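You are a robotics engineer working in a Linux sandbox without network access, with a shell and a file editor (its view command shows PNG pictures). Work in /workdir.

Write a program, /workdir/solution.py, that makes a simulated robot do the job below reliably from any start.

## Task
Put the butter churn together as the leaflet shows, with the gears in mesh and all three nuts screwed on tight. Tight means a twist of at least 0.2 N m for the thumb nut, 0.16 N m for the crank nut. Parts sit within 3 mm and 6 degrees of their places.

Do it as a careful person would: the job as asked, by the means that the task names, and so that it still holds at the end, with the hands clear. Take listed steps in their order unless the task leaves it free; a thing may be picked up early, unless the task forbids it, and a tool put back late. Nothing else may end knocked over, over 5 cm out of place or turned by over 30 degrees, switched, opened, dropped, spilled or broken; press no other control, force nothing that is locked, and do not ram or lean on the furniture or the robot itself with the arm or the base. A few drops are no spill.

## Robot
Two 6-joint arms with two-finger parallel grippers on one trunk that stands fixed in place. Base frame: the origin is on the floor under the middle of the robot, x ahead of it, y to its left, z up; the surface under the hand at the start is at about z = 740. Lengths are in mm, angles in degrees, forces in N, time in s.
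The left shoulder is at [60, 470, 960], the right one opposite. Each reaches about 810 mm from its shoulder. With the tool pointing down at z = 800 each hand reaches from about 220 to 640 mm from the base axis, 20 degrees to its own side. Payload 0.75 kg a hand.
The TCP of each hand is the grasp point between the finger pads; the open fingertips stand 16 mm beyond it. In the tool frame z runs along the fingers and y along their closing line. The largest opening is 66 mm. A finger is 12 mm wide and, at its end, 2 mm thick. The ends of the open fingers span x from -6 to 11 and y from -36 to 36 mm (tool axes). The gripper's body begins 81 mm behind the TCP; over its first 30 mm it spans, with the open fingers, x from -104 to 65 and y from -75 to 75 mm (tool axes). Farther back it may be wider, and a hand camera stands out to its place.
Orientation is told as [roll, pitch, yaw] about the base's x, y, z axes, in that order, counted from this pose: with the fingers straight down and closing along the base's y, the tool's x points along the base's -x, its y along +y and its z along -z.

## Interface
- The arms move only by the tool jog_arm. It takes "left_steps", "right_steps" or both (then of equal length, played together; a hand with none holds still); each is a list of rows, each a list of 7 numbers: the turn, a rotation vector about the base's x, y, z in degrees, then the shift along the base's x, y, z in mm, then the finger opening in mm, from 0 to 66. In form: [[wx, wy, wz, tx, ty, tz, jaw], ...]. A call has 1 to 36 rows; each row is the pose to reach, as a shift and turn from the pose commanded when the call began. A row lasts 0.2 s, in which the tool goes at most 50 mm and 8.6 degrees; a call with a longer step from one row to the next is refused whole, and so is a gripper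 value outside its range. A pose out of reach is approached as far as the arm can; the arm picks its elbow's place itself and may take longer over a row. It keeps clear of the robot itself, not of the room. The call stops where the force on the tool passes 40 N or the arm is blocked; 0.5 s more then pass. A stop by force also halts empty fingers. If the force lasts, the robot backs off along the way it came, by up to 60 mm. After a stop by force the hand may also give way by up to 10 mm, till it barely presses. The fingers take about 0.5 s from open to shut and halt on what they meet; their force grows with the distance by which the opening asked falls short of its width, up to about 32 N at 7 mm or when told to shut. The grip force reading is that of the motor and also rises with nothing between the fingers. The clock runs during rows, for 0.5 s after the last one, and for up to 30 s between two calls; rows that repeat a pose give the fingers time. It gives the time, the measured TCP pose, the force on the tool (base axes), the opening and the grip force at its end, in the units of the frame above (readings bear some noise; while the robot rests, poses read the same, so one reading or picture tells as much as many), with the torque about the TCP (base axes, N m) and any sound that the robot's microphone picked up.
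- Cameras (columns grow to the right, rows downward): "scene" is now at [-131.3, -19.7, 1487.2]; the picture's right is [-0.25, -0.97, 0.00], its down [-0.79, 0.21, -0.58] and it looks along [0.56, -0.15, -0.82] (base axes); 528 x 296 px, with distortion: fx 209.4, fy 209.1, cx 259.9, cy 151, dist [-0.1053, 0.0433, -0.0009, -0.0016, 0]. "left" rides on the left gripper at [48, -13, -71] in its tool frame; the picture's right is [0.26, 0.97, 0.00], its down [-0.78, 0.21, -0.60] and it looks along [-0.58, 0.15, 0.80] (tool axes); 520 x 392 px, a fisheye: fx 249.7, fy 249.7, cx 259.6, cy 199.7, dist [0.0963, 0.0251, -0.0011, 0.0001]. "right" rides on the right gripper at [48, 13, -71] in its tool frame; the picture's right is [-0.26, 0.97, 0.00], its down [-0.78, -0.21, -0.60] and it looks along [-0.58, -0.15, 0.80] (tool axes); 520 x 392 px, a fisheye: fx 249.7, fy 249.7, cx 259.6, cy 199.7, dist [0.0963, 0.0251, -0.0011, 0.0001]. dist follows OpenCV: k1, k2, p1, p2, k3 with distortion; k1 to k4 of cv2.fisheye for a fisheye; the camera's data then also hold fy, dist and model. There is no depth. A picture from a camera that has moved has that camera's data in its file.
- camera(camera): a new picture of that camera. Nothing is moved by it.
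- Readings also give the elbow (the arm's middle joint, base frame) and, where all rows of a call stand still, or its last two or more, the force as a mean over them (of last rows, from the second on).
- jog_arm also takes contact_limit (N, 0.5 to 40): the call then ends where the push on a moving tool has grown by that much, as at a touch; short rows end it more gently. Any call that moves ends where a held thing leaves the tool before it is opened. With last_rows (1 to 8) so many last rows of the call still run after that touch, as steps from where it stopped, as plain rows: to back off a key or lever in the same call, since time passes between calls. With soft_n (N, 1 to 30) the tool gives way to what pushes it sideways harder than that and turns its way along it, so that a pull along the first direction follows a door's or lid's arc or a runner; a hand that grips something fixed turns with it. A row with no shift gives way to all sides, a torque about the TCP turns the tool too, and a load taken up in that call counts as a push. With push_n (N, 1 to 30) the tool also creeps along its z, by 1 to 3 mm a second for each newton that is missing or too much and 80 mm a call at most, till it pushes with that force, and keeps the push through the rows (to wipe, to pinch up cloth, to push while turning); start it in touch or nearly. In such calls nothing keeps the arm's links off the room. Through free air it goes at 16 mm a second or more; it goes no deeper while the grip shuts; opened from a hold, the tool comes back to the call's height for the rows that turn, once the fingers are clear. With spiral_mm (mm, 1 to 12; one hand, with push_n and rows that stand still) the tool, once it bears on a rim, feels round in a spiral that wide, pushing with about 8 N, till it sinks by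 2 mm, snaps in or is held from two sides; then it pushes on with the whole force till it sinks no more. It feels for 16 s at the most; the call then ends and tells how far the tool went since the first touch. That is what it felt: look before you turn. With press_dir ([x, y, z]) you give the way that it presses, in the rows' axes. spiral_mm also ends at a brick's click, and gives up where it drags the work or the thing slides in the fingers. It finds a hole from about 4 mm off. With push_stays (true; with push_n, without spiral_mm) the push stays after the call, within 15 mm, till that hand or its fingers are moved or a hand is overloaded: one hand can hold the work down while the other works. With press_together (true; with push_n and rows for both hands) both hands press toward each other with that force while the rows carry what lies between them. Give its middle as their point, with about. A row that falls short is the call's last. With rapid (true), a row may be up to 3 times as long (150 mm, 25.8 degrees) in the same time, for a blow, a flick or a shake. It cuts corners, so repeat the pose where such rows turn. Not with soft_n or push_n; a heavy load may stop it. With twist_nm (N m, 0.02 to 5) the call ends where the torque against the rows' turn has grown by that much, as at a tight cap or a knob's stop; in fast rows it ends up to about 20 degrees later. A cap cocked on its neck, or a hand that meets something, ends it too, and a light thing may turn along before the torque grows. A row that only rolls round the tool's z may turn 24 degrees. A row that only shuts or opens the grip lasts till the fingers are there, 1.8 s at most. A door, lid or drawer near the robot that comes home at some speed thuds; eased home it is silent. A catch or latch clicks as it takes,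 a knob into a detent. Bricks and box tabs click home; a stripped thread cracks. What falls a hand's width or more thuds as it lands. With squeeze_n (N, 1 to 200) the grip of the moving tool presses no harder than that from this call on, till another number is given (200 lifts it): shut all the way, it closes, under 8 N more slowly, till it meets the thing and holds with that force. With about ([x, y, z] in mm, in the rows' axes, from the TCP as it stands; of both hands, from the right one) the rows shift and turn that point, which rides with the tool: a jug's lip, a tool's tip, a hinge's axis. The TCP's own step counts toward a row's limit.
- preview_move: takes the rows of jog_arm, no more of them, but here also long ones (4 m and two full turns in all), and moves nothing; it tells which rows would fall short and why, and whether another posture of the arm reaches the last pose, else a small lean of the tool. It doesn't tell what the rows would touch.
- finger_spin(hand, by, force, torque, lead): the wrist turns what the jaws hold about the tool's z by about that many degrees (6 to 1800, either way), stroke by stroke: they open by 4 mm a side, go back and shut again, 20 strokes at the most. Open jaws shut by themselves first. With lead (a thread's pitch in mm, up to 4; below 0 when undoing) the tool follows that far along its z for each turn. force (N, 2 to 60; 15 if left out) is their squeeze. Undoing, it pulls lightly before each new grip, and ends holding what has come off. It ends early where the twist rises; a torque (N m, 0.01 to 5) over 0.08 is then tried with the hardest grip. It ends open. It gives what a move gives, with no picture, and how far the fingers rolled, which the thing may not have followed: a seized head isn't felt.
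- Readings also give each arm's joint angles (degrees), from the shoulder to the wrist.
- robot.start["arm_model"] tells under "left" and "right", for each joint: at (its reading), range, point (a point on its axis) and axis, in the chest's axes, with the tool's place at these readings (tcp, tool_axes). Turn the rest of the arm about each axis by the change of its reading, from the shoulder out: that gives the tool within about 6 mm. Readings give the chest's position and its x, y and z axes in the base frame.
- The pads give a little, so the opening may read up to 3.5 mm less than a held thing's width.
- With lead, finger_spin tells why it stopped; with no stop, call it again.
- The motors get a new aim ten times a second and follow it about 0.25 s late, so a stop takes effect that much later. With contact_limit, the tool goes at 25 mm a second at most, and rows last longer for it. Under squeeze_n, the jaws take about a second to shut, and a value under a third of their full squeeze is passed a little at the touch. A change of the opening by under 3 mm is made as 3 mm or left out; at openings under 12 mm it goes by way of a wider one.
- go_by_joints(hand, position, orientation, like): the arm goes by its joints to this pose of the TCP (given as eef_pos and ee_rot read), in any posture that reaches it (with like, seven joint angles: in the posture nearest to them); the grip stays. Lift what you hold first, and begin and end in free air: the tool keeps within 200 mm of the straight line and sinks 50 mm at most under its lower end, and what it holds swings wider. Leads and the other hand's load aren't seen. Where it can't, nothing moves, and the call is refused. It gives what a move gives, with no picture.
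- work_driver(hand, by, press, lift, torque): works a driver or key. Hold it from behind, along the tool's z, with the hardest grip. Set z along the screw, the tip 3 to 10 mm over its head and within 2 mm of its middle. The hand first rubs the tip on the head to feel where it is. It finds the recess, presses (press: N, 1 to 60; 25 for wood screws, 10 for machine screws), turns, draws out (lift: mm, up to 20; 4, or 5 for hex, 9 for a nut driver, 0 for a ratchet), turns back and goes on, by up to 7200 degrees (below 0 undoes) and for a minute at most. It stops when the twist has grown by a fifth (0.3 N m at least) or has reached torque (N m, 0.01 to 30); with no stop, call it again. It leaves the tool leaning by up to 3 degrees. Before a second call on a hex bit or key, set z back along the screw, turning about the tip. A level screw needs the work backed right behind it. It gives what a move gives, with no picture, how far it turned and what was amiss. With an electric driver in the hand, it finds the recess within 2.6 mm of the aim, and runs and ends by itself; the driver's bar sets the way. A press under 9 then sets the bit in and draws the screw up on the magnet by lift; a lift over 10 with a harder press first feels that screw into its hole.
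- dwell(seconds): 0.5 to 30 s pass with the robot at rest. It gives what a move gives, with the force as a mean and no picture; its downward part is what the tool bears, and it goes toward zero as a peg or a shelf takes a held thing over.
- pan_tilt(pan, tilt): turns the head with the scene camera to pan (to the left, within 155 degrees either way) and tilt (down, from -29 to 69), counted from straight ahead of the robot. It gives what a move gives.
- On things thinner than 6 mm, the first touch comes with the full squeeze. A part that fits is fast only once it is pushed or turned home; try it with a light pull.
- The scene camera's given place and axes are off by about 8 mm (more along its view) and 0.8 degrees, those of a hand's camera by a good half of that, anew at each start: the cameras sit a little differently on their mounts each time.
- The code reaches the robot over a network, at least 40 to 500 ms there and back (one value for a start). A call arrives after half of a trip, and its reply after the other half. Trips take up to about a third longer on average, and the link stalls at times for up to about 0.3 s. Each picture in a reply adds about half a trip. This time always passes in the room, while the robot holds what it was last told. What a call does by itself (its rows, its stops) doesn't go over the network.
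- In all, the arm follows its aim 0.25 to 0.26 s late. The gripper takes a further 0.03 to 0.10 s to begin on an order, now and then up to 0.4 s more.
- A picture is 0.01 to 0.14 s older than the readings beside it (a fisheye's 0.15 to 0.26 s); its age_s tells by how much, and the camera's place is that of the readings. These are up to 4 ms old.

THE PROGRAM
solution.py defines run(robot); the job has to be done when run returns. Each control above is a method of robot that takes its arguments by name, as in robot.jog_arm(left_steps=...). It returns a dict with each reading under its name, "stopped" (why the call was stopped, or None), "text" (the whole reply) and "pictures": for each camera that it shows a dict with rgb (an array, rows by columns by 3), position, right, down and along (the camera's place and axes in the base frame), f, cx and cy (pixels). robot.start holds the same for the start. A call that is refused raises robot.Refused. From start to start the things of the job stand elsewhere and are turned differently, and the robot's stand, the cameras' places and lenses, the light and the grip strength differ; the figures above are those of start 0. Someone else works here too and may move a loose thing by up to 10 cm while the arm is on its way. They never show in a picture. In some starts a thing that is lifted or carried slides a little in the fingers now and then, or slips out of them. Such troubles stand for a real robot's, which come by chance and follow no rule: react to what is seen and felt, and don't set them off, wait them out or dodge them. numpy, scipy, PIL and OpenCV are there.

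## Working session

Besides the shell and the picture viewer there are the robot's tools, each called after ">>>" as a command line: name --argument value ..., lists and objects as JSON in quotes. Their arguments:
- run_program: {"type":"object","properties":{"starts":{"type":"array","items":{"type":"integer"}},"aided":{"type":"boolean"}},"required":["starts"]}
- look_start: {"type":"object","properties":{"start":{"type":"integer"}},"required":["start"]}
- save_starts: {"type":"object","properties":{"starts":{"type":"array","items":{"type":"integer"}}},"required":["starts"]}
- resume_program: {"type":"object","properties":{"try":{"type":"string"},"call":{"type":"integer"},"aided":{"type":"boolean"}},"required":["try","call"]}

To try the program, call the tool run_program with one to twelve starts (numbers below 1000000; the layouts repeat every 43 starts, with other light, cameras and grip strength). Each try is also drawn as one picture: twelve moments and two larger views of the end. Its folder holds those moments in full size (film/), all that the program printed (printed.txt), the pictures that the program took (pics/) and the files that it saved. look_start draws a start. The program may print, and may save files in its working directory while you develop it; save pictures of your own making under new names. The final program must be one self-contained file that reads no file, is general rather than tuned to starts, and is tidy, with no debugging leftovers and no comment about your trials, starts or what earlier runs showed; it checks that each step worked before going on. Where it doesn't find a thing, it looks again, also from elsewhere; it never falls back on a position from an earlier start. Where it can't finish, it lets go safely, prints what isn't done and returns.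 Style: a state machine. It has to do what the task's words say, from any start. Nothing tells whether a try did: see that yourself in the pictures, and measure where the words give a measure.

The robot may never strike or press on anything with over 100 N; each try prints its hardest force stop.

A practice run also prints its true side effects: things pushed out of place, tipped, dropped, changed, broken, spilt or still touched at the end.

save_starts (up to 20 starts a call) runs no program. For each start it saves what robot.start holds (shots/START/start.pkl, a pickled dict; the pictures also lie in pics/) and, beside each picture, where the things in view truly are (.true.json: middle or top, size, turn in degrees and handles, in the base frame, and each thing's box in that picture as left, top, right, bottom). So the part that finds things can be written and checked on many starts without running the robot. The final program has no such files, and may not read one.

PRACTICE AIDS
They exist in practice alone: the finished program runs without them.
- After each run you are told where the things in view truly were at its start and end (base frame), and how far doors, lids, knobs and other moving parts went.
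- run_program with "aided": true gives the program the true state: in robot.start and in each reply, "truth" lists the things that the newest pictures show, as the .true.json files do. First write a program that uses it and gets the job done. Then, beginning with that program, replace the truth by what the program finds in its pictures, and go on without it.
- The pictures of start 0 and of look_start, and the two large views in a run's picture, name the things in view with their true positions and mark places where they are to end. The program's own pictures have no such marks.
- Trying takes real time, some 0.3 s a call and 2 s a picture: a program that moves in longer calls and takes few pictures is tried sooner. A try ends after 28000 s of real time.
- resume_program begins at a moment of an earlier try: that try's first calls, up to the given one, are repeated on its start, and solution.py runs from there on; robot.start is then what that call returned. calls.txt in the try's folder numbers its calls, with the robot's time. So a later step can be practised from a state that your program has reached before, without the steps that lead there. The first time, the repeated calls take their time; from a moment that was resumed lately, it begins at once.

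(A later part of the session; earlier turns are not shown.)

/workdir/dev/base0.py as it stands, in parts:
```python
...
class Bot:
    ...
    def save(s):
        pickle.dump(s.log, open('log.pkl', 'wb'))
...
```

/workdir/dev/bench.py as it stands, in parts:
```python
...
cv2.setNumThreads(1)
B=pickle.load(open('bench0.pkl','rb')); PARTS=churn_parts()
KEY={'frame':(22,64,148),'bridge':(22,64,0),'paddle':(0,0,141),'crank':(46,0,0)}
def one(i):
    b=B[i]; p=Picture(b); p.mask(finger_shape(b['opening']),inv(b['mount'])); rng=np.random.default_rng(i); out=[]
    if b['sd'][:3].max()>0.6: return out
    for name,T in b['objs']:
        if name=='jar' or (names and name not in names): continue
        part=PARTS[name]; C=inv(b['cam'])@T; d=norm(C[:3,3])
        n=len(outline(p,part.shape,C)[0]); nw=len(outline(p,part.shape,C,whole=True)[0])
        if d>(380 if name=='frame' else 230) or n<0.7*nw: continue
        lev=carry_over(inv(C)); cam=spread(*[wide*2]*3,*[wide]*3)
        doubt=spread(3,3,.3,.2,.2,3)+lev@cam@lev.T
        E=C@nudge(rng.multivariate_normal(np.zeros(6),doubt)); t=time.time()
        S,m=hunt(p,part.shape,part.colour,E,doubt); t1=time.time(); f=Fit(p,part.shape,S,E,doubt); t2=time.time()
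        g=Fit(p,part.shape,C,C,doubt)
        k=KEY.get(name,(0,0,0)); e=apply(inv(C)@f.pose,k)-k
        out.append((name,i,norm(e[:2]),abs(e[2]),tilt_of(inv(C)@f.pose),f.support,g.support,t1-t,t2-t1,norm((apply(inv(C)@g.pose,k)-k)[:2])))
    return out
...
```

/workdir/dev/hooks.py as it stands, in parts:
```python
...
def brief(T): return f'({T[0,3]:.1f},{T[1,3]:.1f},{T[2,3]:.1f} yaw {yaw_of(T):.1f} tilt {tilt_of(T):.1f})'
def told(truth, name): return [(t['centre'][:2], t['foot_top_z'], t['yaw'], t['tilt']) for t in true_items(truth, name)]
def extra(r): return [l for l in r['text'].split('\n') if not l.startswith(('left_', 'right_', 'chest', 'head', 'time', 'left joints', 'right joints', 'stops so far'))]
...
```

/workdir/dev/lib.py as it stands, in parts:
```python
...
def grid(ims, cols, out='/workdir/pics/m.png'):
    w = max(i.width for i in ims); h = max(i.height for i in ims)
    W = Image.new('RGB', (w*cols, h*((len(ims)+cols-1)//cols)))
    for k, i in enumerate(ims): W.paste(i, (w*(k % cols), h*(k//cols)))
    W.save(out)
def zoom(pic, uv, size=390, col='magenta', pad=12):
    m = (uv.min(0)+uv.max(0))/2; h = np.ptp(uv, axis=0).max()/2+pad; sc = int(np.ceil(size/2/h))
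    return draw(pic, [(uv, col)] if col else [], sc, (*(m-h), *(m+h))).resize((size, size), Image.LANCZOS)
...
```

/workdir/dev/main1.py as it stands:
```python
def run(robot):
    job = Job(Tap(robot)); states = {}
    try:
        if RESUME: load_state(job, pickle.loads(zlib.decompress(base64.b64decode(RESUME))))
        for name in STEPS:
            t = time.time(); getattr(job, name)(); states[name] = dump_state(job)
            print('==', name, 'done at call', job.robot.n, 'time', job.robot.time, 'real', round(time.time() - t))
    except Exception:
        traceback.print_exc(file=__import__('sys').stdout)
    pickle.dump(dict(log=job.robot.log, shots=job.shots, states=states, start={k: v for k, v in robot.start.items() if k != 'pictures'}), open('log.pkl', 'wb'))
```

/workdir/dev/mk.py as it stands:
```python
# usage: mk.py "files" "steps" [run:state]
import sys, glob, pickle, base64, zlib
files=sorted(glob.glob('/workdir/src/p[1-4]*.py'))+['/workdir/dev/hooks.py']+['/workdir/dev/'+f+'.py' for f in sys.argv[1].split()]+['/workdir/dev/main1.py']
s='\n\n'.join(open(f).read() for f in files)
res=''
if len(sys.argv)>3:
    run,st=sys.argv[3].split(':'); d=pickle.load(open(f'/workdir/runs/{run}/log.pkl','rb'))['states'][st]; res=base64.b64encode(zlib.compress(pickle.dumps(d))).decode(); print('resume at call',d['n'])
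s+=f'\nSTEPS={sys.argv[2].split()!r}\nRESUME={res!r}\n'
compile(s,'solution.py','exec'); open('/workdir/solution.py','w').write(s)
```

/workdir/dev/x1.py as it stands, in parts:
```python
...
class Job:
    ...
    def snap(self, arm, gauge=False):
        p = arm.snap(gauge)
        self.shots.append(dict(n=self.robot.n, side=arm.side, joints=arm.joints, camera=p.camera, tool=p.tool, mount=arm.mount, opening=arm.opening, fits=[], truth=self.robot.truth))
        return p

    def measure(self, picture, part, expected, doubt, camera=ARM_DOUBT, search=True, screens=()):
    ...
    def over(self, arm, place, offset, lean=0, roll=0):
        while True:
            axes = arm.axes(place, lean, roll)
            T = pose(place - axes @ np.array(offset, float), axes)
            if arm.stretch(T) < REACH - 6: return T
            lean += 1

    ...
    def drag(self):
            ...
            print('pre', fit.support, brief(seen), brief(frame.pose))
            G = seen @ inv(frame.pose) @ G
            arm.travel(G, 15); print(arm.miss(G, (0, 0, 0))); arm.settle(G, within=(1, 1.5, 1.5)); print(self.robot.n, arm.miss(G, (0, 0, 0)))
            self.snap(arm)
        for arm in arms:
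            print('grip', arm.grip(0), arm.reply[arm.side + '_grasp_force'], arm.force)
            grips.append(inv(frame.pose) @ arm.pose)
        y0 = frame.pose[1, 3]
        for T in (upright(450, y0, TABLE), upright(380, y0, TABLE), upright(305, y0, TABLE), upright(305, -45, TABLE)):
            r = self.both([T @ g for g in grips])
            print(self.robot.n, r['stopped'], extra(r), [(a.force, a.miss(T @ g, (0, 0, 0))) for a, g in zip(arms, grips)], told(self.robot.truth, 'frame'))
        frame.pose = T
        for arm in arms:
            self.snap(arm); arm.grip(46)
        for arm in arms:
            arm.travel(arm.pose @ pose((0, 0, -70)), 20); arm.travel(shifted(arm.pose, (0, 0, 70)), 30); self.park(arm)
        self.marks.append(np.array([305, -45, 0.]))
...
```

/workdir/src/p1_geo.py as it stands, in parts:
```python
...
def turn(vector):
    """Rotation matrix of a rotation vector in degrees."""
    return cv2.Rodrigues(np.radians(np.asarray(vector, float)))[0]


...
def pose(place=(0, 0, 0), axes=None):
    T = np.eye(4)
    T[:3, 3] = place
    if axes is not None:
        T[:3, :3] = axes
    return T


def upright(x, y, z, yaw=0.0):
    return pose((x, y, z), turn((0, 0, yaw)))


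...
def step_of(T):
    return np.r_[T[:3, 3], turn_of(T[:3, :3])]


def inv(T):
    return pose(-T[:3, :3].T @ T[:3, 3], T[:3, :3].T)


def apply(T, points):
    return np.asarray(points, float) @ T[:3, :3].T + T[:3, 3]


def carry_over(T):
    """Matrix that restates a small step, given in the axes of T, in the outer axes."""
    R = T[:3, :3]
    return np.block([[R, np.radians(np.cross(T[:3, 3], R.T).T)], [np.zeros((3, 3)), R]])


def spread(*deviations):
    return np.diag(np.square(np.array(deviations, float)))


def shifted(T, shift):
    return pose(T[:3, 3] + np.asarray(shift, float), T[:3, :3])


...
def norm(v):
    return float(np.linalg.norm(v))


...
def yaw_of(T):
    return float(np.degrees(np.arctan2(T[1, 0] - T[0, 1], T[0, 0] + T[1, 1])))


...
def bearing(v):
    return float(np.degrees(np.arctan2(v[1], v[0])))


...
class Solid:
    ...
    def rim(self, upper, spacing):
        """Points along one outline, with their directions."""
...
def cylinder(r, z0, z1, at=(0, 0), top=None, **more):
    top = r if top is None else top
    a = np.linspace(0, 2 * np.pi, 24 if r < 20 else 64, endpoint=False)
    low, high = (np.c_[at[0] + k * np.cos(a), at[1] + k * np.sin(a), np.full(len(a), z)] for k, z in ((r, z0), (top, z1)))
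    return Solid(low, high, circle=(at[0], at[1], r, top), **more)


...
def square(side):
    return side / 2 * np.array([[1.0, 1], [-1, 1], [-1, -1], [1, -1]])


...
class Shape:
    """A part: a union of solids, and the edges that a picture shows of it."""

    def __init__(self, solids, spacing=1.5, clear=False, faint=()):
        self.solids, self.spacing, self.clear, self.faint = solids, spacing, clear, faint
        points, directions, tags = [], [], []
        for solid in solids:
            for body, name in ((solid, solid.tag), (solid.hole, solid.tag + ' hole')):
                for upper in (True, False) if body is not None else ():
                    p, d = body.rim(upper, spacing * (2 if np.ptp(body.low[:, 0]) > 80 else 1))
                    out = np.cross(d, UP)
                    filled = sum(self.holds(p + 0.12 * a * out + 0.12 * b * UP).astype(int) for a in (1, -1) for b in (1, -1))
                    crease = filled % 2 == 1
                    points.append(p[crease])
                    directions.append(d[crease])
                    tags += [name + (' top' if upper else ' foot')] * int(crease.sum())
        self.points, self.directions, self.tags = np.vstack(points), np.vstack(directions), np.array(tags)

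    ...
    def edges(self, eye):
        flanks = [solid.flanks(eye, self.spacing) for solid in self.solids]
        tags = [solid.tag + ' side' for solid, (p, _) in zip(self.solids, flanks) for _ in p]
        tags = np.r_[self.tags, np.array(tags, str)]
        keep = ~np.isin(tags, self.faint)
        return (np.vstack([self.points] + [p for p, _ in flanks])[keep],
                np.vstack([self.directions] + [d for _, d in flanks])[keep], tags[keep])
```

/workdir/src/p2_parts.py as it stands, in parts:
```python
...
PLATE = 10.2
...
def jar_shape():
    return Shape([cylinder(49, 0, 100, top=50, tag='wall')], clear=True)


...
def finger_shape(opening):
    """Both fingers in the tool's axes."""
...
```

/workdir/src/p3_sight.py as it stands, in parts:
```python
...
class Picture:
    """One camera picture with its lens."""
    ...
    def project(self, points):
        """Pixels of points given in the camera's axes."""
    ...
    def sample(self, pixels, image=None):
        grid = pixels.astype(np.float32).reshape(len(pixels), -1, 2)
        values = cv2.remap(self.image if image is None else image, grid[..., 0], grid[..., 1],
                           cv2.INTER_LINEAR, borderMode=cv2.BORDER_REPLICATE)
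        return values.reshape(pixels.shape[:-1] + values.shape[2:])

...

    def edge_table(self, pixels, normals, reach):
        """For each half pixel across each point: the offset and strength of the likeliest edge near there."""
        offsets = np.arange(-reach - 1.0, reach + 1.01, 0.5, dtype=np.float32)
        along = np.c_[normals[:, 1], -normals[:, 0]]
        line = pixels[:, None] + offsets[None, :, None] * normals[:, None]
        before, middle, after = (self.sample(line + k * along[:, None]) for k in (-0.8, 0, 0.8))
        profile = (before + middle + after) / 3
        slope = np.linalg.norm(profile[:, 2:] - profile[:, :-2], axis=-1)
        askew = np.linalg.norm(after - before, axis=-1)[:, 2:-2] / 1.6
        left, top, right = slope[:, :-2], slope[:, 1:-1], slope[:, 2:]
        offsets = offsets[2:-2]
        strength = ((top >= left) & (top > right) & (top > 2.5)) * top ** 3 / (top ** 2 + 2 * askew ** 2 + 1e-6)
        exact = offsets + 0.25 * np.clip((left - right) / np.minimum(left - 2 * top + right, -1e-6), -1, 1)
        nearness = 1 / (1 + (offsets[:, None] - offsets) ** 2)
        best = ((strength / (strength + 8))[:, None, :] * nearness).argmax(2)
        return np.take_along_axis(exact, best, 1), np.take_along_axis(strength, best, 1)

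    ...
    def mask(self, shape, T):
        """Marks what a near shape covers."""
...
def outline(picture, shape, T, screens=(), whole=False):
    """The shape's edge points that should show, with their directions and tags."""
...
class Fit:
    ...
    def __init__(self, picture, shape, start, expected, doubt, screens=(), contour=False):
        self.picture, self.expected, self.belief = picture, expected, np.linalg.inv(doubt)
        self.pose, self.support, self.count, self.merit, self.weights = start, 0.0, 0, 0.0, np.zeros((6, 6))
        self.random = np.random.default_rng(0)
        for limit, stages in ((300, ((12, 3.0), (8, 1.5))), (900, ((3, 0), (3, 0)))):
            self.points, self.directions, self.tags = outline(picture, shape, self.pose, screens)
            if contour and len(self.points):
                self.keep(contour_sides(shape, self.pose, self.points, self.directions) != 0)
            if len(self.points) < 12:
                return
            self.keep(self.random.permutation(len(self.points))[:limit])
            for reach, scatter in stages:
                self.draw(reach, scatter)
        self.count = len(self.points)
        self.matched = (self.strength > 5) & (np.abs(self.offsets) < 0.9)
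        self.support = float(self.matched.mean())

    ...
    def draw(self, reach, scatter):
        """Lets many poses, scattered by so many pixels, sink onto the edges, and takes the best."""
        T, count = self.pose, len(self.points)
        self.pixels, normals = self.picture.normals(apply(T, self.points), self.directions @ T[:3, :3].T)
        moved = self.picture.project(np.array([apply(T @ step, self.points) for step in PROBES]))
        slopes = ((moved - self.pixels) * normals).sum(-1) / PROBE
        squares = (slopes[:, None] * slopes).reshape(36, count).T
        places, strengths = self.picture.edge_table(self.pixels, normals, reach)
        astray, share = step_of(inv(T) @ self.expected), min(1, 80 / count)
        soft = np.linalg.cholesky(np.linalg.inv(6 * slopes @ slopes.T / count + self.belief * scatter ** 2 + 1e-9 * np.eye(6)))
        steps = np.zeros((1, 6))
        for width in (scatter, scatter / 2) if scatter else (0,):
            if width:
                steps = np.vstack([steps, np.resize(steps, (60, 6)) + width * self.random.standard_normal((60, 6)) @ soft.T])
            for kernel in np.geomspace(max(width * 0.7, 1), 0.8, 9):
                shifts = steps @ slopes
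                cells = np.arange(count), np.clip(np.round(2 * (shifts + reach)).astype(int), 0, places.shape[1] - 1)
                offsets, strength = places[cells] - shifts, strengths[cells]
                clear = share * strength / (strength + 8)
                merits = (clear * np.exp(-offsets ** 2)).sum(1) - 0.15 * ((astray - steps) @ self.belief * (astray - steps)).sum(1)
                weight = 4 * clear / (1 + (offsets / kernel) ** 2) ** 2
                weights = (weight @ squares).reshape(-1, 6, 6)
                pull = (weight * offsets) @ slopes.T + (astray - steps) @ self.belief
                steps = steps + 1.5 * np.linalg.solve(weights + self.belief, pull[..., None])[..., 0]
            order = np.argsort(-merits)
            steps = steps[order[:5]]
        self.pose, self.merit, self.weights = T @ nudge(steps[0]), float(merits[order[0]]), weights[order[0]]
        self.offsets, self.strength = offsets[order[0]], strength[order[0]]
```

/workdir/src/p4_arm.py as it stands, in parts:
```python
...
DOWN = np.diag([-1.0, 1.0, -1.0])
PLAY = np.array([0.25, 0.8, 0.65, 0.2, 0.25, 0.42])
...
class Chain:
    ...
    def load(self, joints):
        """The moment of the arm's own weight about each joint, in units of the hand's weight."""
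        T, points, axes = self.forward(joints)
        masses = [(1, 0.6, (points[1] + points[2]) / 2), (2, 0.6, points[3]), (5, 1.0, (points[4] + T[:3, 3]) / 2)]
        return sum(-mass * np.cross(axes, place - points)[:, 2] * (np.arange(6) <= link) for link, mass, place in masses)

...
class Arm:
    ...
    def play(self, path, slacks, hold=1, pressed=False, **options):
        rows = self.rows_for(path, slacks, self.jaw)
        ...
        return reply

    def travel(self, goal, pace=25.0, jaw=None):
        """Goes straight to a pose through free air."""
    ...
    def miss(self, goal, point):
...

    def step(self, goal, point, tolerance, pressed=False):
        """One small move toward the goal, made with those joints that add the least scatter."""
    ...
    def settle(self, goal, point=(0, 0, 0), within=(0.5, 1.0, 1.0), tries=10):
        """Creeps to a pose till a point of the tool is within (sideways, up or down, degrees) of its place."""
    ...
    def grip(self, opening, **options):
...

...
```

```bash
cd /workdir/dev; cat > t_jar.py <<'E'
from lib import *
B=pickle.load(open('bench0.pkl','rb')); ims=[]; C=[]
for i,b in enumerate(B):
    T=dict(b['objs'])['jar']; c=inv(b['cam'])@T; p=Picture(b); p.mask(finger_shape(b['opening']),inv(b['mount']))
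    s=jar_shape(); pts=outline(p,s,c)[0]
    if len(pts)>0.8*len(s.edges(inv(c)[:3,3])[0]): C.append((norm(c[:3,3]),i,p,c,pts,b['sd'][:3].max()))
C.sort(key=lambda x:x[0]); print([(round(c[0]),c[1],round(c[5],2)) for c in C])
for d,i,p,c,pts,_ in C[:6]: ims.append(zoom(p,p.project(apply(c,pts)),520,None))
grid(ims,3)
# radius/height accumulator
rs=np.arange(0,58,.25); zs=np.arange(-3,106,.25); a=np.linspace(0,2*np.pi,90,endpoint=False)
R,Z=np.meshgrid(rs,zs); acc=0;acc2=0
for d,i,p,c,pts,_ in C[:10]:
    g=p.image.mean(2); ridge=cv2.GaussianBlur(g,(0,0),2)-g; gx=cv2.Sobel(g,-1,1,0)/8; gy=cv2.Sobel(g,-1,0,1)/8; mag=np.hypot(gx,gy)
    for t in a:
        uv=p.project(apply(c,np.stack([R*np.cos(t),R*np.sin(t),Z],-1))); acc=acc+np.clip(p.sample(uv,ridge),-6,6); acc2=acc2+np.minimum(p.sample(uv,mag),6)
im=np.hstack([(x-x.min())/np.ptp(x)*255 for x in (acc,acc2)])[::-1]
Image.fromarray(im.astype(np.uint8)).resize((im.shape[1]*2,im.shape[0]*2)).save('/workdir/pics/m2.png')
from scipy.ndimage import maximum_filter
for x in (acc,acc2,-acc):
    pk=np.argwhere((x==maximum_filter(x,13))); pk=sorted(pk,key=lambda k:-x[tuple(k)])[:9]; print([(float(rs[k[1]]),float(zs[k[0]]),round(float(x[tuple(k)])/900,1)) for k in pk])
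E
rm -f ../pics/m*.png; python3 t_jar.py
```

```text
[(228, 46, np.float64(0.29)), (231, 94, np.float64(0.28)), (232, 45, np.float64(0.31)), (237, 93, np.float64(0.39)), (255, 44, np.float64(0.32)), (260, 47, np.float64(0.36)), (260, 92, np.float64(0.33)), (265, 95, np.float64(0.39)), (391, 30, np.float64(0.31)), (579, 52, np.float64(0.24)), (707, 5, np.float64(1.45)), (716, 4, np.float64(1.48))]
[(0.0, 63.75, 3.5), (0.0, 25.75, 3.4), (50.25, 30.0, 2.4), (50.25, 49.75, 2.3), (48.75, 5.25, 2.2), (0.0, 41.0, 2.2), (50.75, 69.5, 2.1), (0.0, 70.75, 1.5), (5.75, 65.0, 1.5)]
[(49.5, 1.5, 5.6), (0.0, 27.75, 5.3), (49.75, 69.25, 5.2), (0.0, 66.5, 5.2), (50.5, 30.25, 5.2), (0.0, 78.0, 5.1), (52.5, 11.5, 5.0), (49.5, 50.75, 5.0), (45.25, 24.0, 4.9)]
[(0.0, 101.75, 2.8), (2.0, 32.25, 2.1), (0.0, 67.5, 2.0), (1.0, -3.0, 2.0), (13.25, 16.25, 2.0), (0.0, 74.0, 2.0), (0.0, 55.0, 1.9), (54.5, 8.75, 1.9), (49.75, -3.0, 1.8)]
```

View /workdir/pics/m.png

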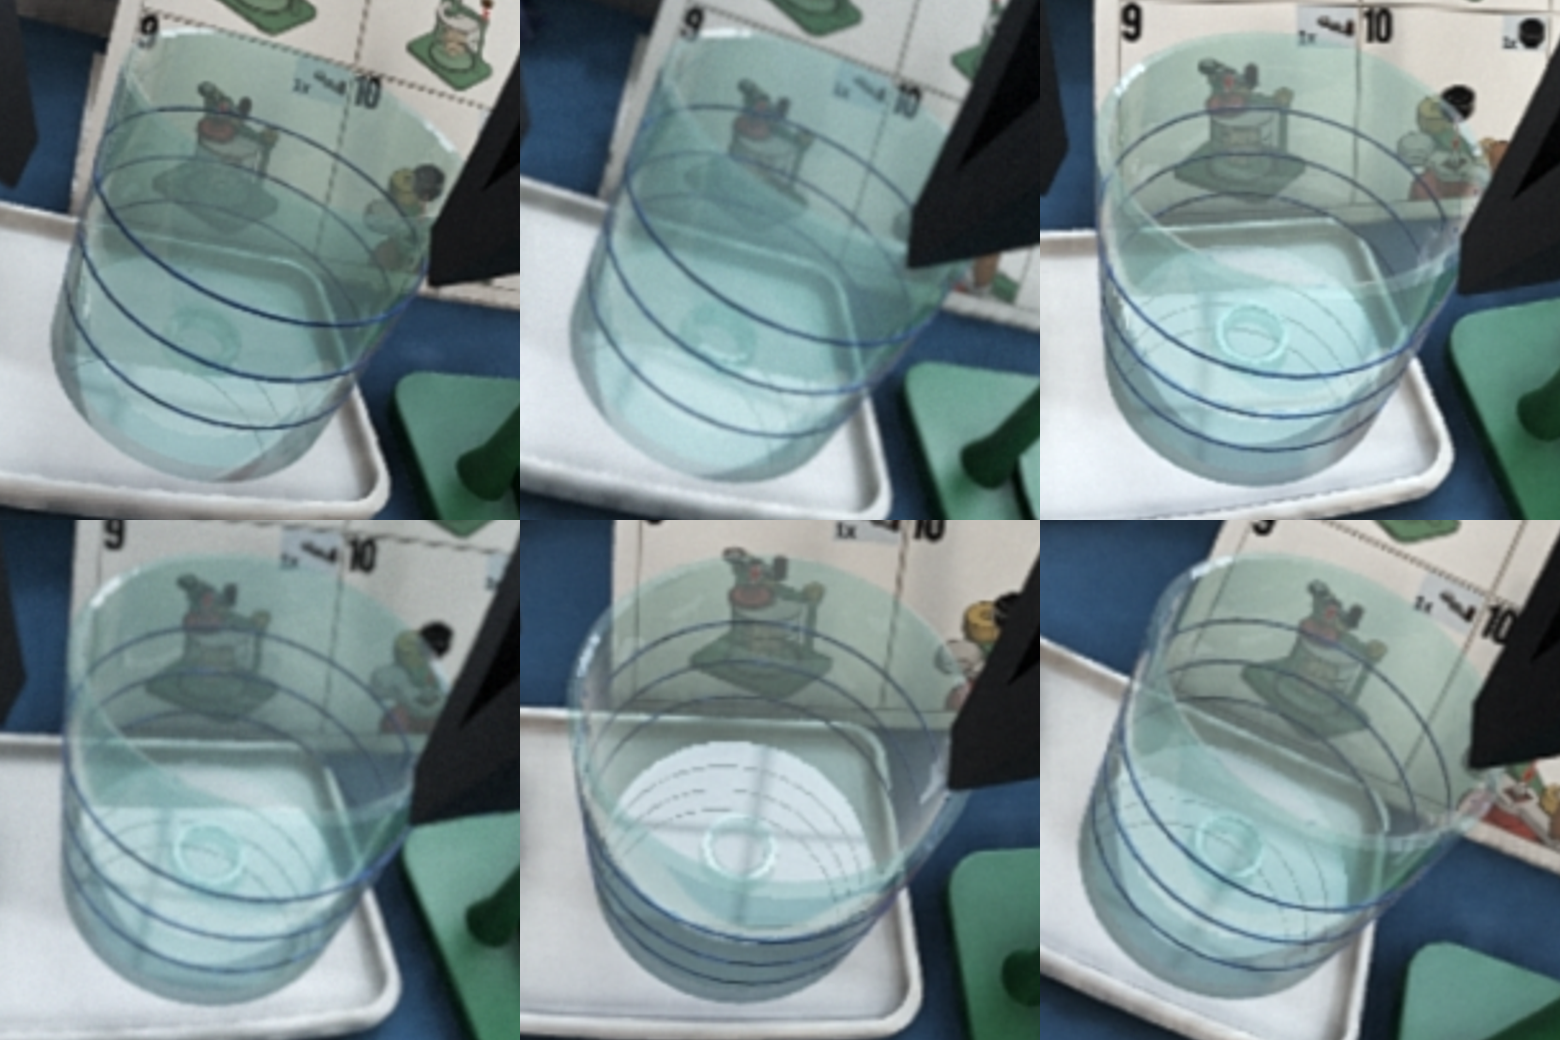

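View /workdir/pics/m2.png

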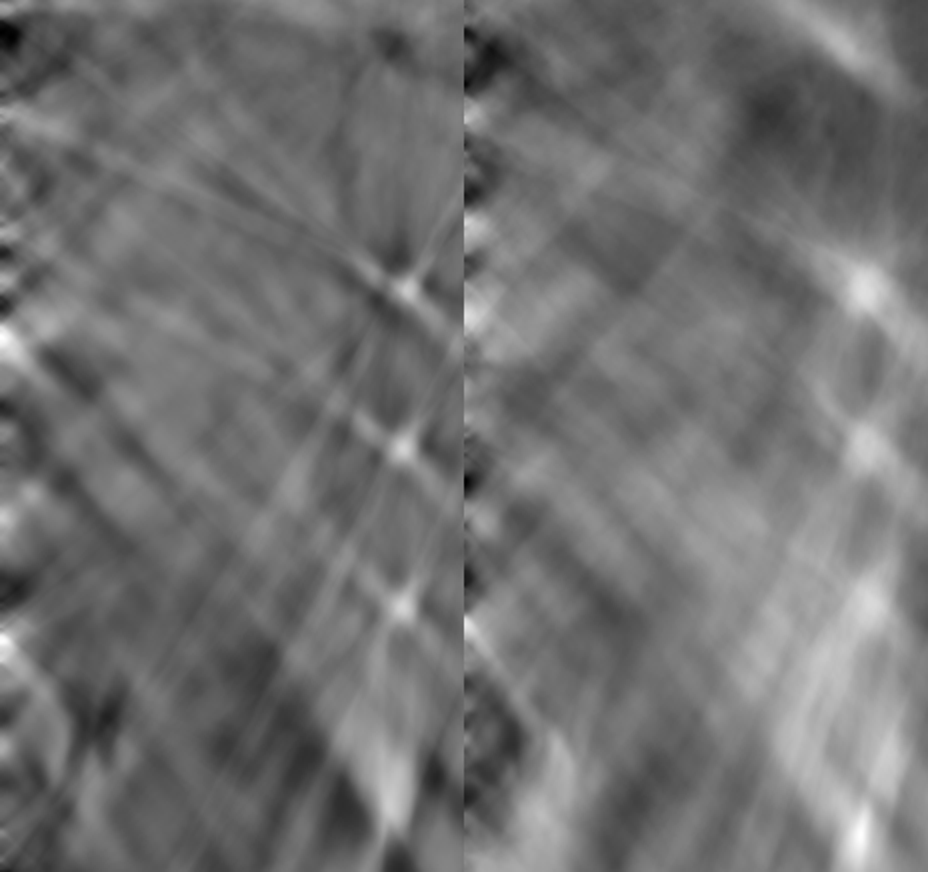

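```bash
cd /workdir; python3 - <<'E'
s=open('src/p1_geo.py').read()
s=s.replace("clear=False, faint=()):","clear=False, faint=(), lines=()):")
s=s.replace('''        self.points, self.directions, self.tags = np.vstack(points)''','''        for radius, height in lines:
            p, d = cylinder(radius, 0, height).rim(True, 2 * spacing)
            points.append(p)
            directions.append(d)
            tags += ['line'] * len(p)
        self.points, self.directions, self.tags = np.vstack(points)''')
s=s.replace('''def spread(*deviations):
    return np.diag(np.square(np.array(deviations, float)))''','''def spread(*deviations, about=(0, 0, 0)):
    """Covariance of a step, from its deviations in shift and in turn about a point."""
    lever = carry_over(pose(about))
    return lever @ np.diag(np.square(np.array(deviations, float))) @ lever.T''')
open('src/p1_geo.py','w').write(s)
s=open('src/p2_parts.py').read()
s=s.replace("return Shape([cylinder(49, 0, 100, top=50, tag='wall')], clear=True)","return Shape([cylinder(50, 0.5, 100, tag='wall')], 2.5, clear=True, lines=[(50.3, height) for height in (30, 50, 70)])")
open('src/p2_parts.py','w').write(s)
s=open('src/p3_sight.py').read()
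s=s.replace("def edge_table(self, pixels, normals, reach):","def edge_table(self, pixels, normals, reach, lines):")
s=s.replace('''        askew =''','''        if lines.any():
            grey = profile[lines].mean(-1)
            slope[lines] = 3 * (cv2.GaussianBlur(grey, (15, 1), 4) - cv2.GaussianBlur(grey, (5, 1), 1))[:, 1:-1]
        askew =''')
s=s.replace("self.picture.edge_table(self.pixels, normals, reach)","self.picture.edge_table(self.pixels, normals, reach, self.tags == 'line')")
s=s.replace("(900, ((3, 0), (3, 0)))","(900, ((4, 0), (4, 0)))")
open('src/p3_sight.py','w').write(s)
s=open('dev/bench.py').read().replace("name=='jar' or ","").replace("380 if name=='frame'","380 if name in ('frame','jar')"); open('dev/bench.py','w').write(s)
E
cd dev; python3 bench.py 0.4 0 jar; cd ..
cat > dev/x2.py <<'E'
PINCH = np.array([3.0, 0, 9.0])
class Job(Job):
    def look(self, arm, part, doubt=None, screens=(), picture=None):
        p = picture or self.snap(arm)
        fit = self.measure(p, part, part.pose, spread(2, 2, .5, .3, .3, 2) if doubt is None else doubt, spread(1, 1, 1, .3, .3, .3), screens=screens)
        seen = p.camera @ fit.pose
        print(self.robot.n, 'look', part.name, round(fit.support, 2), fit.count, brief(seen), 'moved', step_of(inv(part.pose) @ seen), told(self.robot.truth, part.name))
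        part.pose = seen
        return p

    def look_held(self, arm, part, picture=None, screens=(), k=1.0):
        p = picture or self.snap(arm)
        about = apply(inv(part.held), PINCH)
        fit = self.measure(p, part, p.tool @ part.held, spread(*[1.2 * k] * 3, *[3 * k] * 3, about=about), np.eye(6) * 1e-4, screens=screens)
        held = arm.mount @ fit.pose
        print(self.robot.n, 'held', part.name, round(fit.support, 2), fit.count, 'change', step_of(inv(part.held) @ held), brief(p.tool @ held), 'open', arm.opening, told(self.robot.truth, part.name))
        part.held = held
        return p

    def pick(self, arm, part, point, axes, opening, lift=30, hover=60, **grip):
        def grasp(): return pose(apply(part.pose, point) - axes @ PINCH, axes)
        arm.travel(grasp() @ pose((0, 0, -hover)), 35, opening)
        self.look(arm, part, spread(5, 5, .5, .3, .3, 4))
        arm.travel(grasp() @ pose((0, 0, -25)), 20)
        self.look(arm, part)
        arm.travel(grasp() @ pose((0, 0, -5)), 10); print(arm.miss(grasp(), PINCH))
        n = self.robot.n; arm.settle(grasp(), PINCH, (.6, .8, 1)); print('settled', self.robot.n - n, arm.miss(grasp(), PINCH))
        print('grip', arm.grip(0, **grip), arm.reply[arm.side + '_grasp_force'], arm.miss(grasp(), PINCH), extra(arm.reply))
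        part.held = inv(arm.pose) @ part.pose
        arm.travel(shifted(arm.pose, (0, 0, lift)), 12)
        self.look_held(arm, part)

    def carry(self, arm, part, T, pace=25): arm.travel(T @ inv(part.held), pace)

    def hover(self, arm, part, T, point=(0, 0, 0), within=(.3, 1, .8)):
        n = self.robot.n; arm.settle(T @ inv(part.held), apply(part.held, point), within)
        print('hover', self.robot.n - n, arm.miss(T @ inv(part.held), apply(part.held, point)))

    def lower(self, arm, part, seat, point=(0, 0, 0), until=-3.0, stride=2.0, most=6.0):
        key = apply(part.held, point); lead = stride; goal = seat @ inv(part.held)
        height = -arm.miss(goal, key)[2]
        for _ in range(40):
            arm.step(shifted(goal, (0, 0, height - lead)), key, np.array([.3, .3, .5, 1, 1, 1]), pressed=True)
            m = arm.miss(goal, key); gain, height = height + m[2], -m[2]
            print('   lower', self.robot.n, lead, m, arm.force, extra(arm.reply), told(self.robot.truth, part.name))
            if height < until: break
            if gain < 0.35 * stride:
                if lead >= most: break
                lead += stride
            else: lead = max(stride, lead - gain)
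        return height

    def release(self, arm, part, opening, back=50):
        part.pose = arm.pose @ part.held; T = arm.pose
        arm.slack = arm.slack; arm.jaw = arm.jaw
        arm.play([arm.joints], [np.clip(arm.slack, -PLAY, PLAY) * 0.3], pressed=True)
        arm.grip(opening); print('released', arm.miss(T, PINCH), told(self.robot.truth, part.name))
        arm.travel(arm.pose @ pose((0, 0, -back)), 15)

    def jar(self):
        arm, jar, frame = self.left, self.parts['jar'], self.parts['frame']
        h = bearing(jar.pose[:3, 3] - arm.chain.shoulder)
        jar.pose = upright(*jar.pose[:3, 3], h)
        axes = turn((0, 0, h)) @ turn((0, -22, 0)) @ DOWN
        arm.travel(self.over(arm, apply(jar.pose, (0, 0, 200)), (0, 0, 0), 22), 40)
        self.pick(arm, jar, (0, -48.6, 80), axes, 26, lift=42, hover=70)
        h = bearing(frame.pose[:3, 3] - arm.chain.shoulder)
        seat = lambda x, z: upright(*apply(frame.pose, (x, 0, PLATE + z)), h)
        self.carry(arm, jar, upright(440, jar.pose[1, 3], 792, h + 15))
        self.carry(arm, jar, seat(100, 40))
        p = self.look_held(arm, jar); self.look(arm, frame, picture=p)
        self.carry(arm, jar, seat(0, 25), 15)
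        p = self.look_held(arm, jar, k=.5); self.look(arm, frame, picture=p)
        self.carry(arm, jar, seat(0, 10), 10); self.hover(arm, jar, seat(0, 8))
        p = self.look_held(arm, jar, k=.3); self.look(arm, frame, picture=p)
        self.lower(arm, jar, seat(0, 0))
        self.look_held(arm, jar, k=.3)
        self.release(arm, jar, 24, 60)
        p = self.look(arm, jar); self.look(arm, frame, picture=p); print(step_of(inv(frame.pose) @ jar.pose))

    def paddle(self):
        arm, paddle, frame = self.left, self.parts['paddle'], self.parts['frame']
        arm.travel(shifted(arm.pose, (0, 0, 60)), 30)
        h = bearing(paddle.pose[:3, 3] - arm.chain.shoulder); y0 = yaw_of(paddle.pose) - h
        axes = turn((0, 0, h)) @ turn((0, -12, 0)) @ DOWN
        self.pick(arm, paddle, (0, 0, 112), axes, 36, lift=40, hover=70)
        h = bearing(frame.pose[:3, 3] - arm.chain.shoulder)
        seat = lambda z: upright(*apply(frame.pose, (0, 0, PLATE + 4 + z)), h + y0)
        self.carry(arm, paddle, upright(400, 150, 865, h + y0 + 20))
        self.carry(arm, paddle, seat(108))
        p = self.look_held(arm, paddle); self.look(arm, frame, picture=p)
        self.carry(arm, paddle, seat(25), 15)
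        p = self.look_held(arm, paddle, k=.5); self.look(arm, frame, picture=p)
        self.hover(arm, paddle, seat(18))
        self.lower(arm, paddle, seat(0), until=-6)
        self.look_held(arm, paddle, k=.3)
        self.release(arm, paddle, 36, 60)
        p = self.look(arm, paddle, spread(1, 1, 1, 4, 4, 4)); self.look(arm, frame, picture=p); print(step_of(inv(frame.pose) @ paddle.pose))
E
sed -i 's/upright(450, y0, TABLE), upright(380, y0, TABLE), upright(305, y0, TABLE), upright(305, -45, TABLE)/upright(450, y0, TABLE), upright(380, y0, TABLE), upright(298, y0, TABLE), upright(298, -45, TABLE)/' dev/x1.py
python3 dev/mk.py "x1 x2" "setup drag jar paddle"
```

```text
jar              8 xy [2.18 2.2  2.21] z [1.17 1.81 1.93] tilt [0.2  0.31 0.33] sup [0.61 0.62 0.7 ] t [0.13 0.13] truestart [2.1  2.19 2.25] worst 47
```

>>> run_program --starts '[0]' --aided true

```text
start 0: the program ran to its end; ended at 279 s after 155 calls; force stops 0; side effects: none; picture: runs/008_start0/film.png
truly, at the start (base frame, mm): churn frame middle [523.0, -60.0, 814.0], turned -90.0 degrees; churn jar middle [591.0, 101.0, 796.0], turned -90.0 degrees; churn paddle middle [589.0, 348.0, 817.0], turned -90.0 degrees; churn lid middle [589.0, 234.0, 759.0], turned -90.0 degrees; churn bridge middle [578.0, -280.0, 768.0], turned -90.0 degrees; small gear middle [538.0, -212.0, 754.0], turned -90.0 degrees; large gear middle [456.0, -228.0, 760.0], turned -90.0 degrees; crank middle [263.0, -429.0, 757.0], turned 99.0 degrees; thumb nut middle [593.0, -408.0, 753.0], turned -90.0 degrees; thumb nut middle [547.0, -394.0, 753.0], turned 178.0 degrees; crank nut middle [445.0, -313.0, 755.0], turned 26.0 degrees; enamel tray middle [518.0, -310.0, 747.0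], turned -90.0 degrees; enamel tray middle [589.0, 220.0, 750.0], turned -90.0 degrees; butter churn leaflet middle [748.0, -60.0, 873.0], turned -90.0 degrees
truly, at the end (base frame, mm): churn frame middle [296.0, -52.0, 814.0], turned -87.0 degrees; churn jar middle [296.0, -50.0, 802.0], turned -130.0 degrees; churn paddle middle [307.0, -63.0, 832.0], turned 176.0 degrees; churn lid middle [589.0, 233.0, 759.0], turned -90.0 degrees; churn bridge middle [578.0, -280.0, 768.0], turned -90.0 degrees; small gear middle [538.0, -212.0, 754.0], turned -90.0 degrees; large gear middle [456.0, -228.0, 760.0], turned -90.0 degrees; crank middle [263.0, -429.0, 757.0], turned 99.0 degrees; thumb nut middle [593.0, -408.0, 753.0], turned -90.0 degrees; thumb nut middle [547.0, -394.0, 753.0], turned 178.0 degrees; crank nut middle [445.0, -313.0, 755.0], turned 26.0 degrees; enamel tray middle [518.0, -310.0, 747.0], turned -90.0 degrees; enamel tray middle [590.0, 219.0, 750.0], turned -89.0 degrees
truly, parts that move: radio tuning knob turns from 0 (shut) to 270 (open) degrees: 0 at the start, 0 to 0 on the way, 0 at the end; radio volume knob turns from 0 (shut) to 270 (open) degrees: 0 at the start, 0 to 0 on the way, 0 at the end
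57 change [-2.78  9.42  1.33  4.44  1.5   0.15] (296.7,-53.4,859.8 yaw -142.8 tilt 4.5) open 8.7 [([289.0, -49.0], [853.0, 1001.0], 171.0, 4)]
129 look frame 0.48 534 (296.2,-47.7,740.9 yaw 6.1 tilt 0.4) moved [ 0.4   0.5  -0.53  0.1   0.1   1.72] [([296.0, -52.0], [740.0, 888.0], -87.0, 0)]
131 held paddle 0.16 558 change [ 0.53  0.86  0.12  0.42 -0.24  0.22] (300.5,-47.3,779.2 yaw -141.7 tilt 0.9) open 8.7 [([297.0, -44.0], [770.0, 923.0], 172.0, 8)]
131 look frame 0.55 496 (294.5,-48.0,741.5 yaw 4.6 tilt 0.2) moved [-1.75 -0.16  0.54 -0.11  0.1  -1.47] [([296.0, -52.0], [740.0, 888.0], -87.0, 0)]
hover 10 [-0.3   0.27 -2.96  1.21 -1.32 -0.7 ]
   lower 142 2.0 [ -0.45   1.29 -20.14   1.38  -1.27  -0.28] [ 3.3 -9.  -1.4] [] [([293.0, -46.0], [768.0, 919.0], 171.0, 8)]
   lower 143 2.0 [  0.2   -0.46 -20.06   1.14  -1.3    0.5 ] [-1.2  0.4 -1.7] [] [([293.0, -45.0], [767.0, 920.0], 171.0, 8)]
   lower 144 4.0 [ -1.76   3.99 -19.47   1.9   -0.97  -0.06] [ 4.2 -8.8  0.7] [] [([294.0, -48.0], [767.0, 918.0], 171.0, 7)]
   lower 145 6.0 [ -1.47   2.61 -14.98   1.77  -0.95   0.44] [  5.2 -11.2   0.1] [] [([294.0, -47.0], [762.0, 913.0], 171.0, 7)]
   lower 146 2.0 [ -0.71   1.19 -14.79   1.62  -1.12   0.35] [ 2.3 -2.7 -1.7] [] [([294.0, -46.0], [762.0, 914.0], 171.0, 7)]
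   lower 147 4.0 [ -1.15   2.53 -14.07   1.86  -1.1   -0.32] [ 2.9 -8.5 -0.7] [] [([294.0, -47.0], [762.0, 913.0], 171.0, 7)]
   lower 148 3.279824364955857 [ -1.19   1.54 -13.59   1.68  -0.98   0.25] [-1.7  4.1 -2.2] [] [([294.0, -46.0], [761.0, 912.0], 171.0, 7)]
   lower 149 5.279824364955857 [ -2.93   2.82 -13.36   1.94  -0.73  -0.66] [ 3.9 -6.9  2.8] [] [([295.0, -46.0], [761.0, 913.0], 172.0, 7)]
   lower 150 7.279824364955857 [ -2.7    4.73 -13.32   2.33  -0.72   0.18] [  5.8 -10.8   3.9] [] [([295.0, -47.0], [760.0, 913.0], 172.0, 8)]
151 held paddle 0.15 557 change [ 0.44  0.01  0.06 -0.01 -0.2   0.13] (296.8,-53.1,769.0 yaw -142.6 tilt 2.6) open 8.7 [([295.0, -47.0], [760.0, 913.0], 172.0, 8)]
released [-0.44  1.44 -3.46  0.28  0.12 -0.01] [([307.0, -63.0], [749.0, 916.0], 176.0, 23)]
155 look paddle 0.3 641 (298.4,-53.0,769.6 yaw -154.2 tilt 10.2) moved [ -1.29   0.96   0.6  -11.75   3.53 -11.44] [([307.0, -63.0], [749.0, 916.0], 176.0, 23)]
155 look frame 0.62 599 (294.3,-46.8,741.5 yaw 4.5 tilt 0.5) moved [-0.07  1.18  0.01  0.22 -0.04 -0.18] [([296.0, -52.0], [740.0, 888.0], -87.0, 0)]
[   3.7    -6.28   28.19   -2.41   13.74 -158.2 ]
== paddle done at call 155 time 278.7 real 34
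```

```bash
cd /workdir; sed -n '/== drag/,$p' runs/008_start0/printed.txt | cut -c1-230
```

```text
== drag done at call 69 time 154.3 real 54
72 look jar 0.81 376 (589.1,108.7,748.3 yaw -27.6 tilt 0.3) moved [-5.99  5.2   2.27  0.25 -0.09  7.24] [([591.0, 101.0], [746.0, 846.0], -90.0, 0)]
74 look jar 0.77 360 (588.4,108.4,749.3 yaw -26.1 tilt 0.2) moved [-0.45 -0.53  0.99 -0.08  0.15  1.41] [([591.0, 101.0], [746.0, 846.0], -90.0, 0)]
[ 1.85 -1.45 -4.25  0.61 -0.13 -0.3 ]
settled 2 [0.33 0.32 0.26 0.66 0.05 0.49]
grip 4.0 31.4 [-0.08  0.14  0.17  0.72  0.13  0.49] []
80 held jar 0.65 318 change [ 5.61 -2.62 -0.44 -0.85 -0.17 -5.38] (588.4,105.1,778.8 yaw -31.4 tilt 1.6) open 3.8 [([593.0, 98.0], [774.0, 877.0], -96.0, 2)]
83 held jar 0.7 319 change [-0.09 -0.32 -0.35 -0.23 -0.07  0.17] (393.9,-45.1,789.9 yaw -65.3 tilt 0.7) open 4.0 [([396.0, -50.0], [787.0, 888.0], -130.0, 1)]
83 look frame 0.83 239 (294.3,-49.3,740.9 yaw 4.4 tilt 0.3) moved [-0.93 -0.37  0.87 -0.29 -0.13  0.73] [([297.0, -53.0], [740.0, 888.0], -87.0, 0)]
85 held jar 0.73 319 change [ 0.03 -0.18 -0.02 -0.13 -0.03  0.01] (293.6,-43.1,772.6 yaw -65.5 tilt 0.5) open 4.0 [([295.0, -48.0], [771.0, 872.0], -130.0, 0)]
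85 look frame 0.62 402 (295.7,-48.4,741.5 yaw 4.5 tilt 0.4) moved [ 1.42  0.81  0.67  0.42 -0.21  0.02] [([297.0, -53.0], [740.0, 888.0], -87.0, 0)]
hover 10 [-0.7   0.84  0.02 -1.26 -0.26  0.07]
97 held jar 0.7 320 change [ 0.01 -0.04 -0.15 -0.07 -0.13  0.16] (296.3,-49.3,759.6 yaw -65.5 tilt 1.1) open 4.0 [([297.0, -54.0], [757.0, 860.0], -131.0, 1)]
97 look frame 0.6 361 (295.9,-48.6,741.5 yaw 4.5 tilt 0.4) moved [ 0.21 -0.19  0.    0.15  0.06 -0.01] [([297.0, -53.0], [740.0, 888.0], -87.0, 0)]
   lower 98 2.0 [ 0.31  0.76 -6.08 -1.18 -0.38 -0.15] [-0.6  2.   0.4] [] [([297.0, -55.0], [755.0, 858.0], -131.0, 1)]
   lower 99 2.0 [ 0.34 -1.55 -3.18 -1.68 -0.45 -0.3 ] [-1.5  5.6 -0.6] [] [([296.0, -53.0], [751.0, 855.0], -131.0, 2)]
   lower 100 2.0 [-0.82  1.5  -2.66 -1.11 -0.26 -0.28] [-2.8  6.7  2.2] [] [([297.0, -55.0], [752.0, 854.0], -130.0, 1)]
   lower 101 4.0 [-0.55  1.57 -2.49 -1.23 -0.2  -0.33] [-4.1 12.9  4.3] [] [([297.0, -55.0], [751.0, 854.0], -130.0, 1)]
   lower 102 6.0 [-0.45  1.77 -2.39 -1.23 -0.2  -0.33] [-4.9 10.2  7. ] [] [([297.0, -55.0], [751.0, 854.0], -130.0, 1)]
103 held jar 0.72 319 change [-0.13  0.33  0.25  0.21 -0.02  0.15] (296.6,-50.2,754.4 yaw -65.1 tilt 1.3) open 4.0 [([297.0, -55.0], [751.0, 854.0], -130.0, 1)]
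released [-1.54  1.04 -1.19  0.22  0.27  0.13] [([297.0, -53.0], [752.0, 852.0], -130.0, 0)]
107 look jar 0.73 378 (296.9,-48.6,753.1 yaw -64.9 tilt 0.4) moved [-1.21  0.94 -1.31 -0.28 -0.95  0.29] [([297.0, -53.0], [752.0, 852.0], -130.0, 0)]
107 look frame 0.69 504 (295.9,-48.2,741.5 yaw 4.4 tilt 0.4) moved [-0.01  0.37 -0.08 -0.07 -0.08 -0.08] [([297.0, -53.0], [740.0, 888.0], -87.0, 0)]
[  1.07  -0.46  11.64  -0.02   0.23 -69.24]
== jar done at call 107 time 208.8 real 31
110 look paddle 0.75 593 (583.6,354.3,746.7 yaw -88.5 tilt 0.2) moved [-6.34 -5.36  0.66 -0.14 -0.17  1.49] [([590.0, 347.0], [746.0, 887.0], -90.0, 0)]
112 look paddle 0.73 593 (583.8,354.3,747.4 yaw -88.6 tilt 0.1) moved [ 0.1   0.12  0.73  0.04  0.08 -0.08] [([590.0, 347.0], [746.0, 887.0], -90.0, 0)]
[ 2.22  1.38 -3.87  0.08 -0.08 -0.17]
settled 10 [-0.85  1.02 -0.41  0.17 -0.22  0.16]
grip 8.6 31.2 [-0.63  0.91 -0.22  0.15 -0.31  0.16] []
126 held paddle 0.72 554 change [ 0.37  0.56  0.7   0.48  0.19 -0.14] (584.4,354.1,788.7 yaw -88.8 tilt 0.3) open 8.6 [([590.0, 346.0], [786.0, 928.0], -90.0, 0)]
129 held paddle 0.21 557 change [-2.78  9.42  1.33  4.44  1.5   0.15] (296.7,-53.4,859.8 yaw -142.8 tilt 4.5) open 8.7 [([289.0, -49.0], [853.0, 1001.0], 171.0, 4)]
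129 look frame 0.48 534 (296.2,-47.7,740.9 yaw 6.1 tilt 0.4) moved [ 0.4   0.5  -0.53  0.1   0.1   1.72] [([296.0, -52.0], [740.0, 888.0], -87.0, 0)]
131 held paddle 0.16 558 change [ 0.53  0.86  0.12  0.42 -0.24  0.22] (300.5,-47.3,779.2 yaw -141.7 tilt 0.9) open 8.7 [([297.0, -44.0], [770.0, 923.0], 172.0, 8)]
131 look frame 0.55 496 (294.5,-48.0,741.5 yaw 4.6 tilt 0.2) moved [-1.75 -0.16  0.54 -0.11  0.1  -1.47] [([296.0, -52.0], [740.0, 888.0], -87.0, 0)]
hover 10 [-0.3   0.27 -2.96  1.21 -1.32 -0.7 ]
   lower 142 2.0 [ -0.45   1.29 -20.14   1.38  -1.27  -0.28] [ 3.3 -9.  -1.4] [] [([293.0, -46.0], [768.0, 919.0], 171.0, 8)]
   lower 143 2.0 [  0.2   -0.46 -20.06   1.14  -1.3    0.5 ] [-1.2  0.4 -1.7] [] [([293.0, -45.0], [767.0, 920.0], 171.0, 8)]
   lower 144 4.0 [ -1.76   3.99 -19.47   1.9   -0.97  -0.06] [ 4.2 -8.8  0.7] [] [([294.0, -48.0], [767.0, 918.0], 171.0, 7)]
   lower 145 6.0 [ -1.47   2.61 -14.98   1.77  -0.95   0.44] [  5.2 -11.2   0.1] [] [([294.0, -47.0], [762.0, 913.0], 171.0, 7)]
   lower 146 2.0 [ -0.71   1.19 -14.79   1.62  -1.12   0.35] [ 2.3 -2.7 -1.7] [] [([294.0, -46.0], [762.0, 914.0], 171.0, 7)]
   lower 147 4.0 [ -1.15   2.53 -14.07   1.86  -1.1   -0.32] [ 2.9 -8.5 -0.7] [] [([294.0, -47.0], [762.0, 913.0], 171.0, 7)]
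   lower 148 3.279824364955857 [ -1.19   1.54 -13.59   1.68  -0.98   0.25] [-1.7  4.1 -2.2] [] [([294.0, -46.0], [761.0, 912.0], 171.0, 7)]
   lower 149 5.279824364955857 [ -2.93   2.82 -13.36   1.94  -0.73  -0.66] [ 3.9 -6.9  2.8] [] [([295.0, -46.0], [761.0, 913.0], 172.0, 7)]
   lower 150 7.279824364955857 [ -2.7    4.73 -13.32   2.33  -0.72   0.18] [  5.8 -10.8   3.9] [] [([295.0, -47.0], [760.0, 913.0], 172.0, 8)]
151 held paddle 0.15 557 change [ 0.44  0.01  0.06 -0.01 -0.2   0.13] (296.8,-53.1,769.0 yaw -142.6 tilt 2.6) open 8.7 [([295.0, -47.0], [760.0, 913.0], 172.0, 8)]
released [-0.44  1.44 -3.46  0.28  0.12 -0.01] [([307.0, -63.0], [749.0, 916.0], 176.0, 23)]
155 look paddle 0.3 641 (298.4,-53.0,769.6 yaw -154.2 tilt 10.2) moved [ -1.29   0.96   0.6  -11.75   3.53 -11.44] [([307.0, -63.0], [749.0, 916.0], 176.0, 23)]
155 look frame 0.62 599 (294.3,-46.8,741.5 yaw 4.5 tilt 0.5) moved [-0.07  1.18  0.01  0.22 -0.04 -0.18] [([296.0, -52.0], [740.0, 888.0], -87.0, 0)]
[   3.7    -6.28   28.19   -2.41   13.74 -158.2 ]
== paddle done at call 155 time 278.7 real 34
```

```bash
cd /workdir/dev; python3 - <<'E'
s=open('main1.py').read()
s=s.replace("    job = Job(Tap","    import sys; sys.stdout = open('out.txt', 'w', buffering=1)\n    job = Job(Tap")
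open('main1.py','w').write(s)
E
rm -f ../pics/m*.png; python3 show.py 008_start0 4 390 74 80 83 97 107 112 126r 129r 131r 151r 155r
```

```text
(no output)
```

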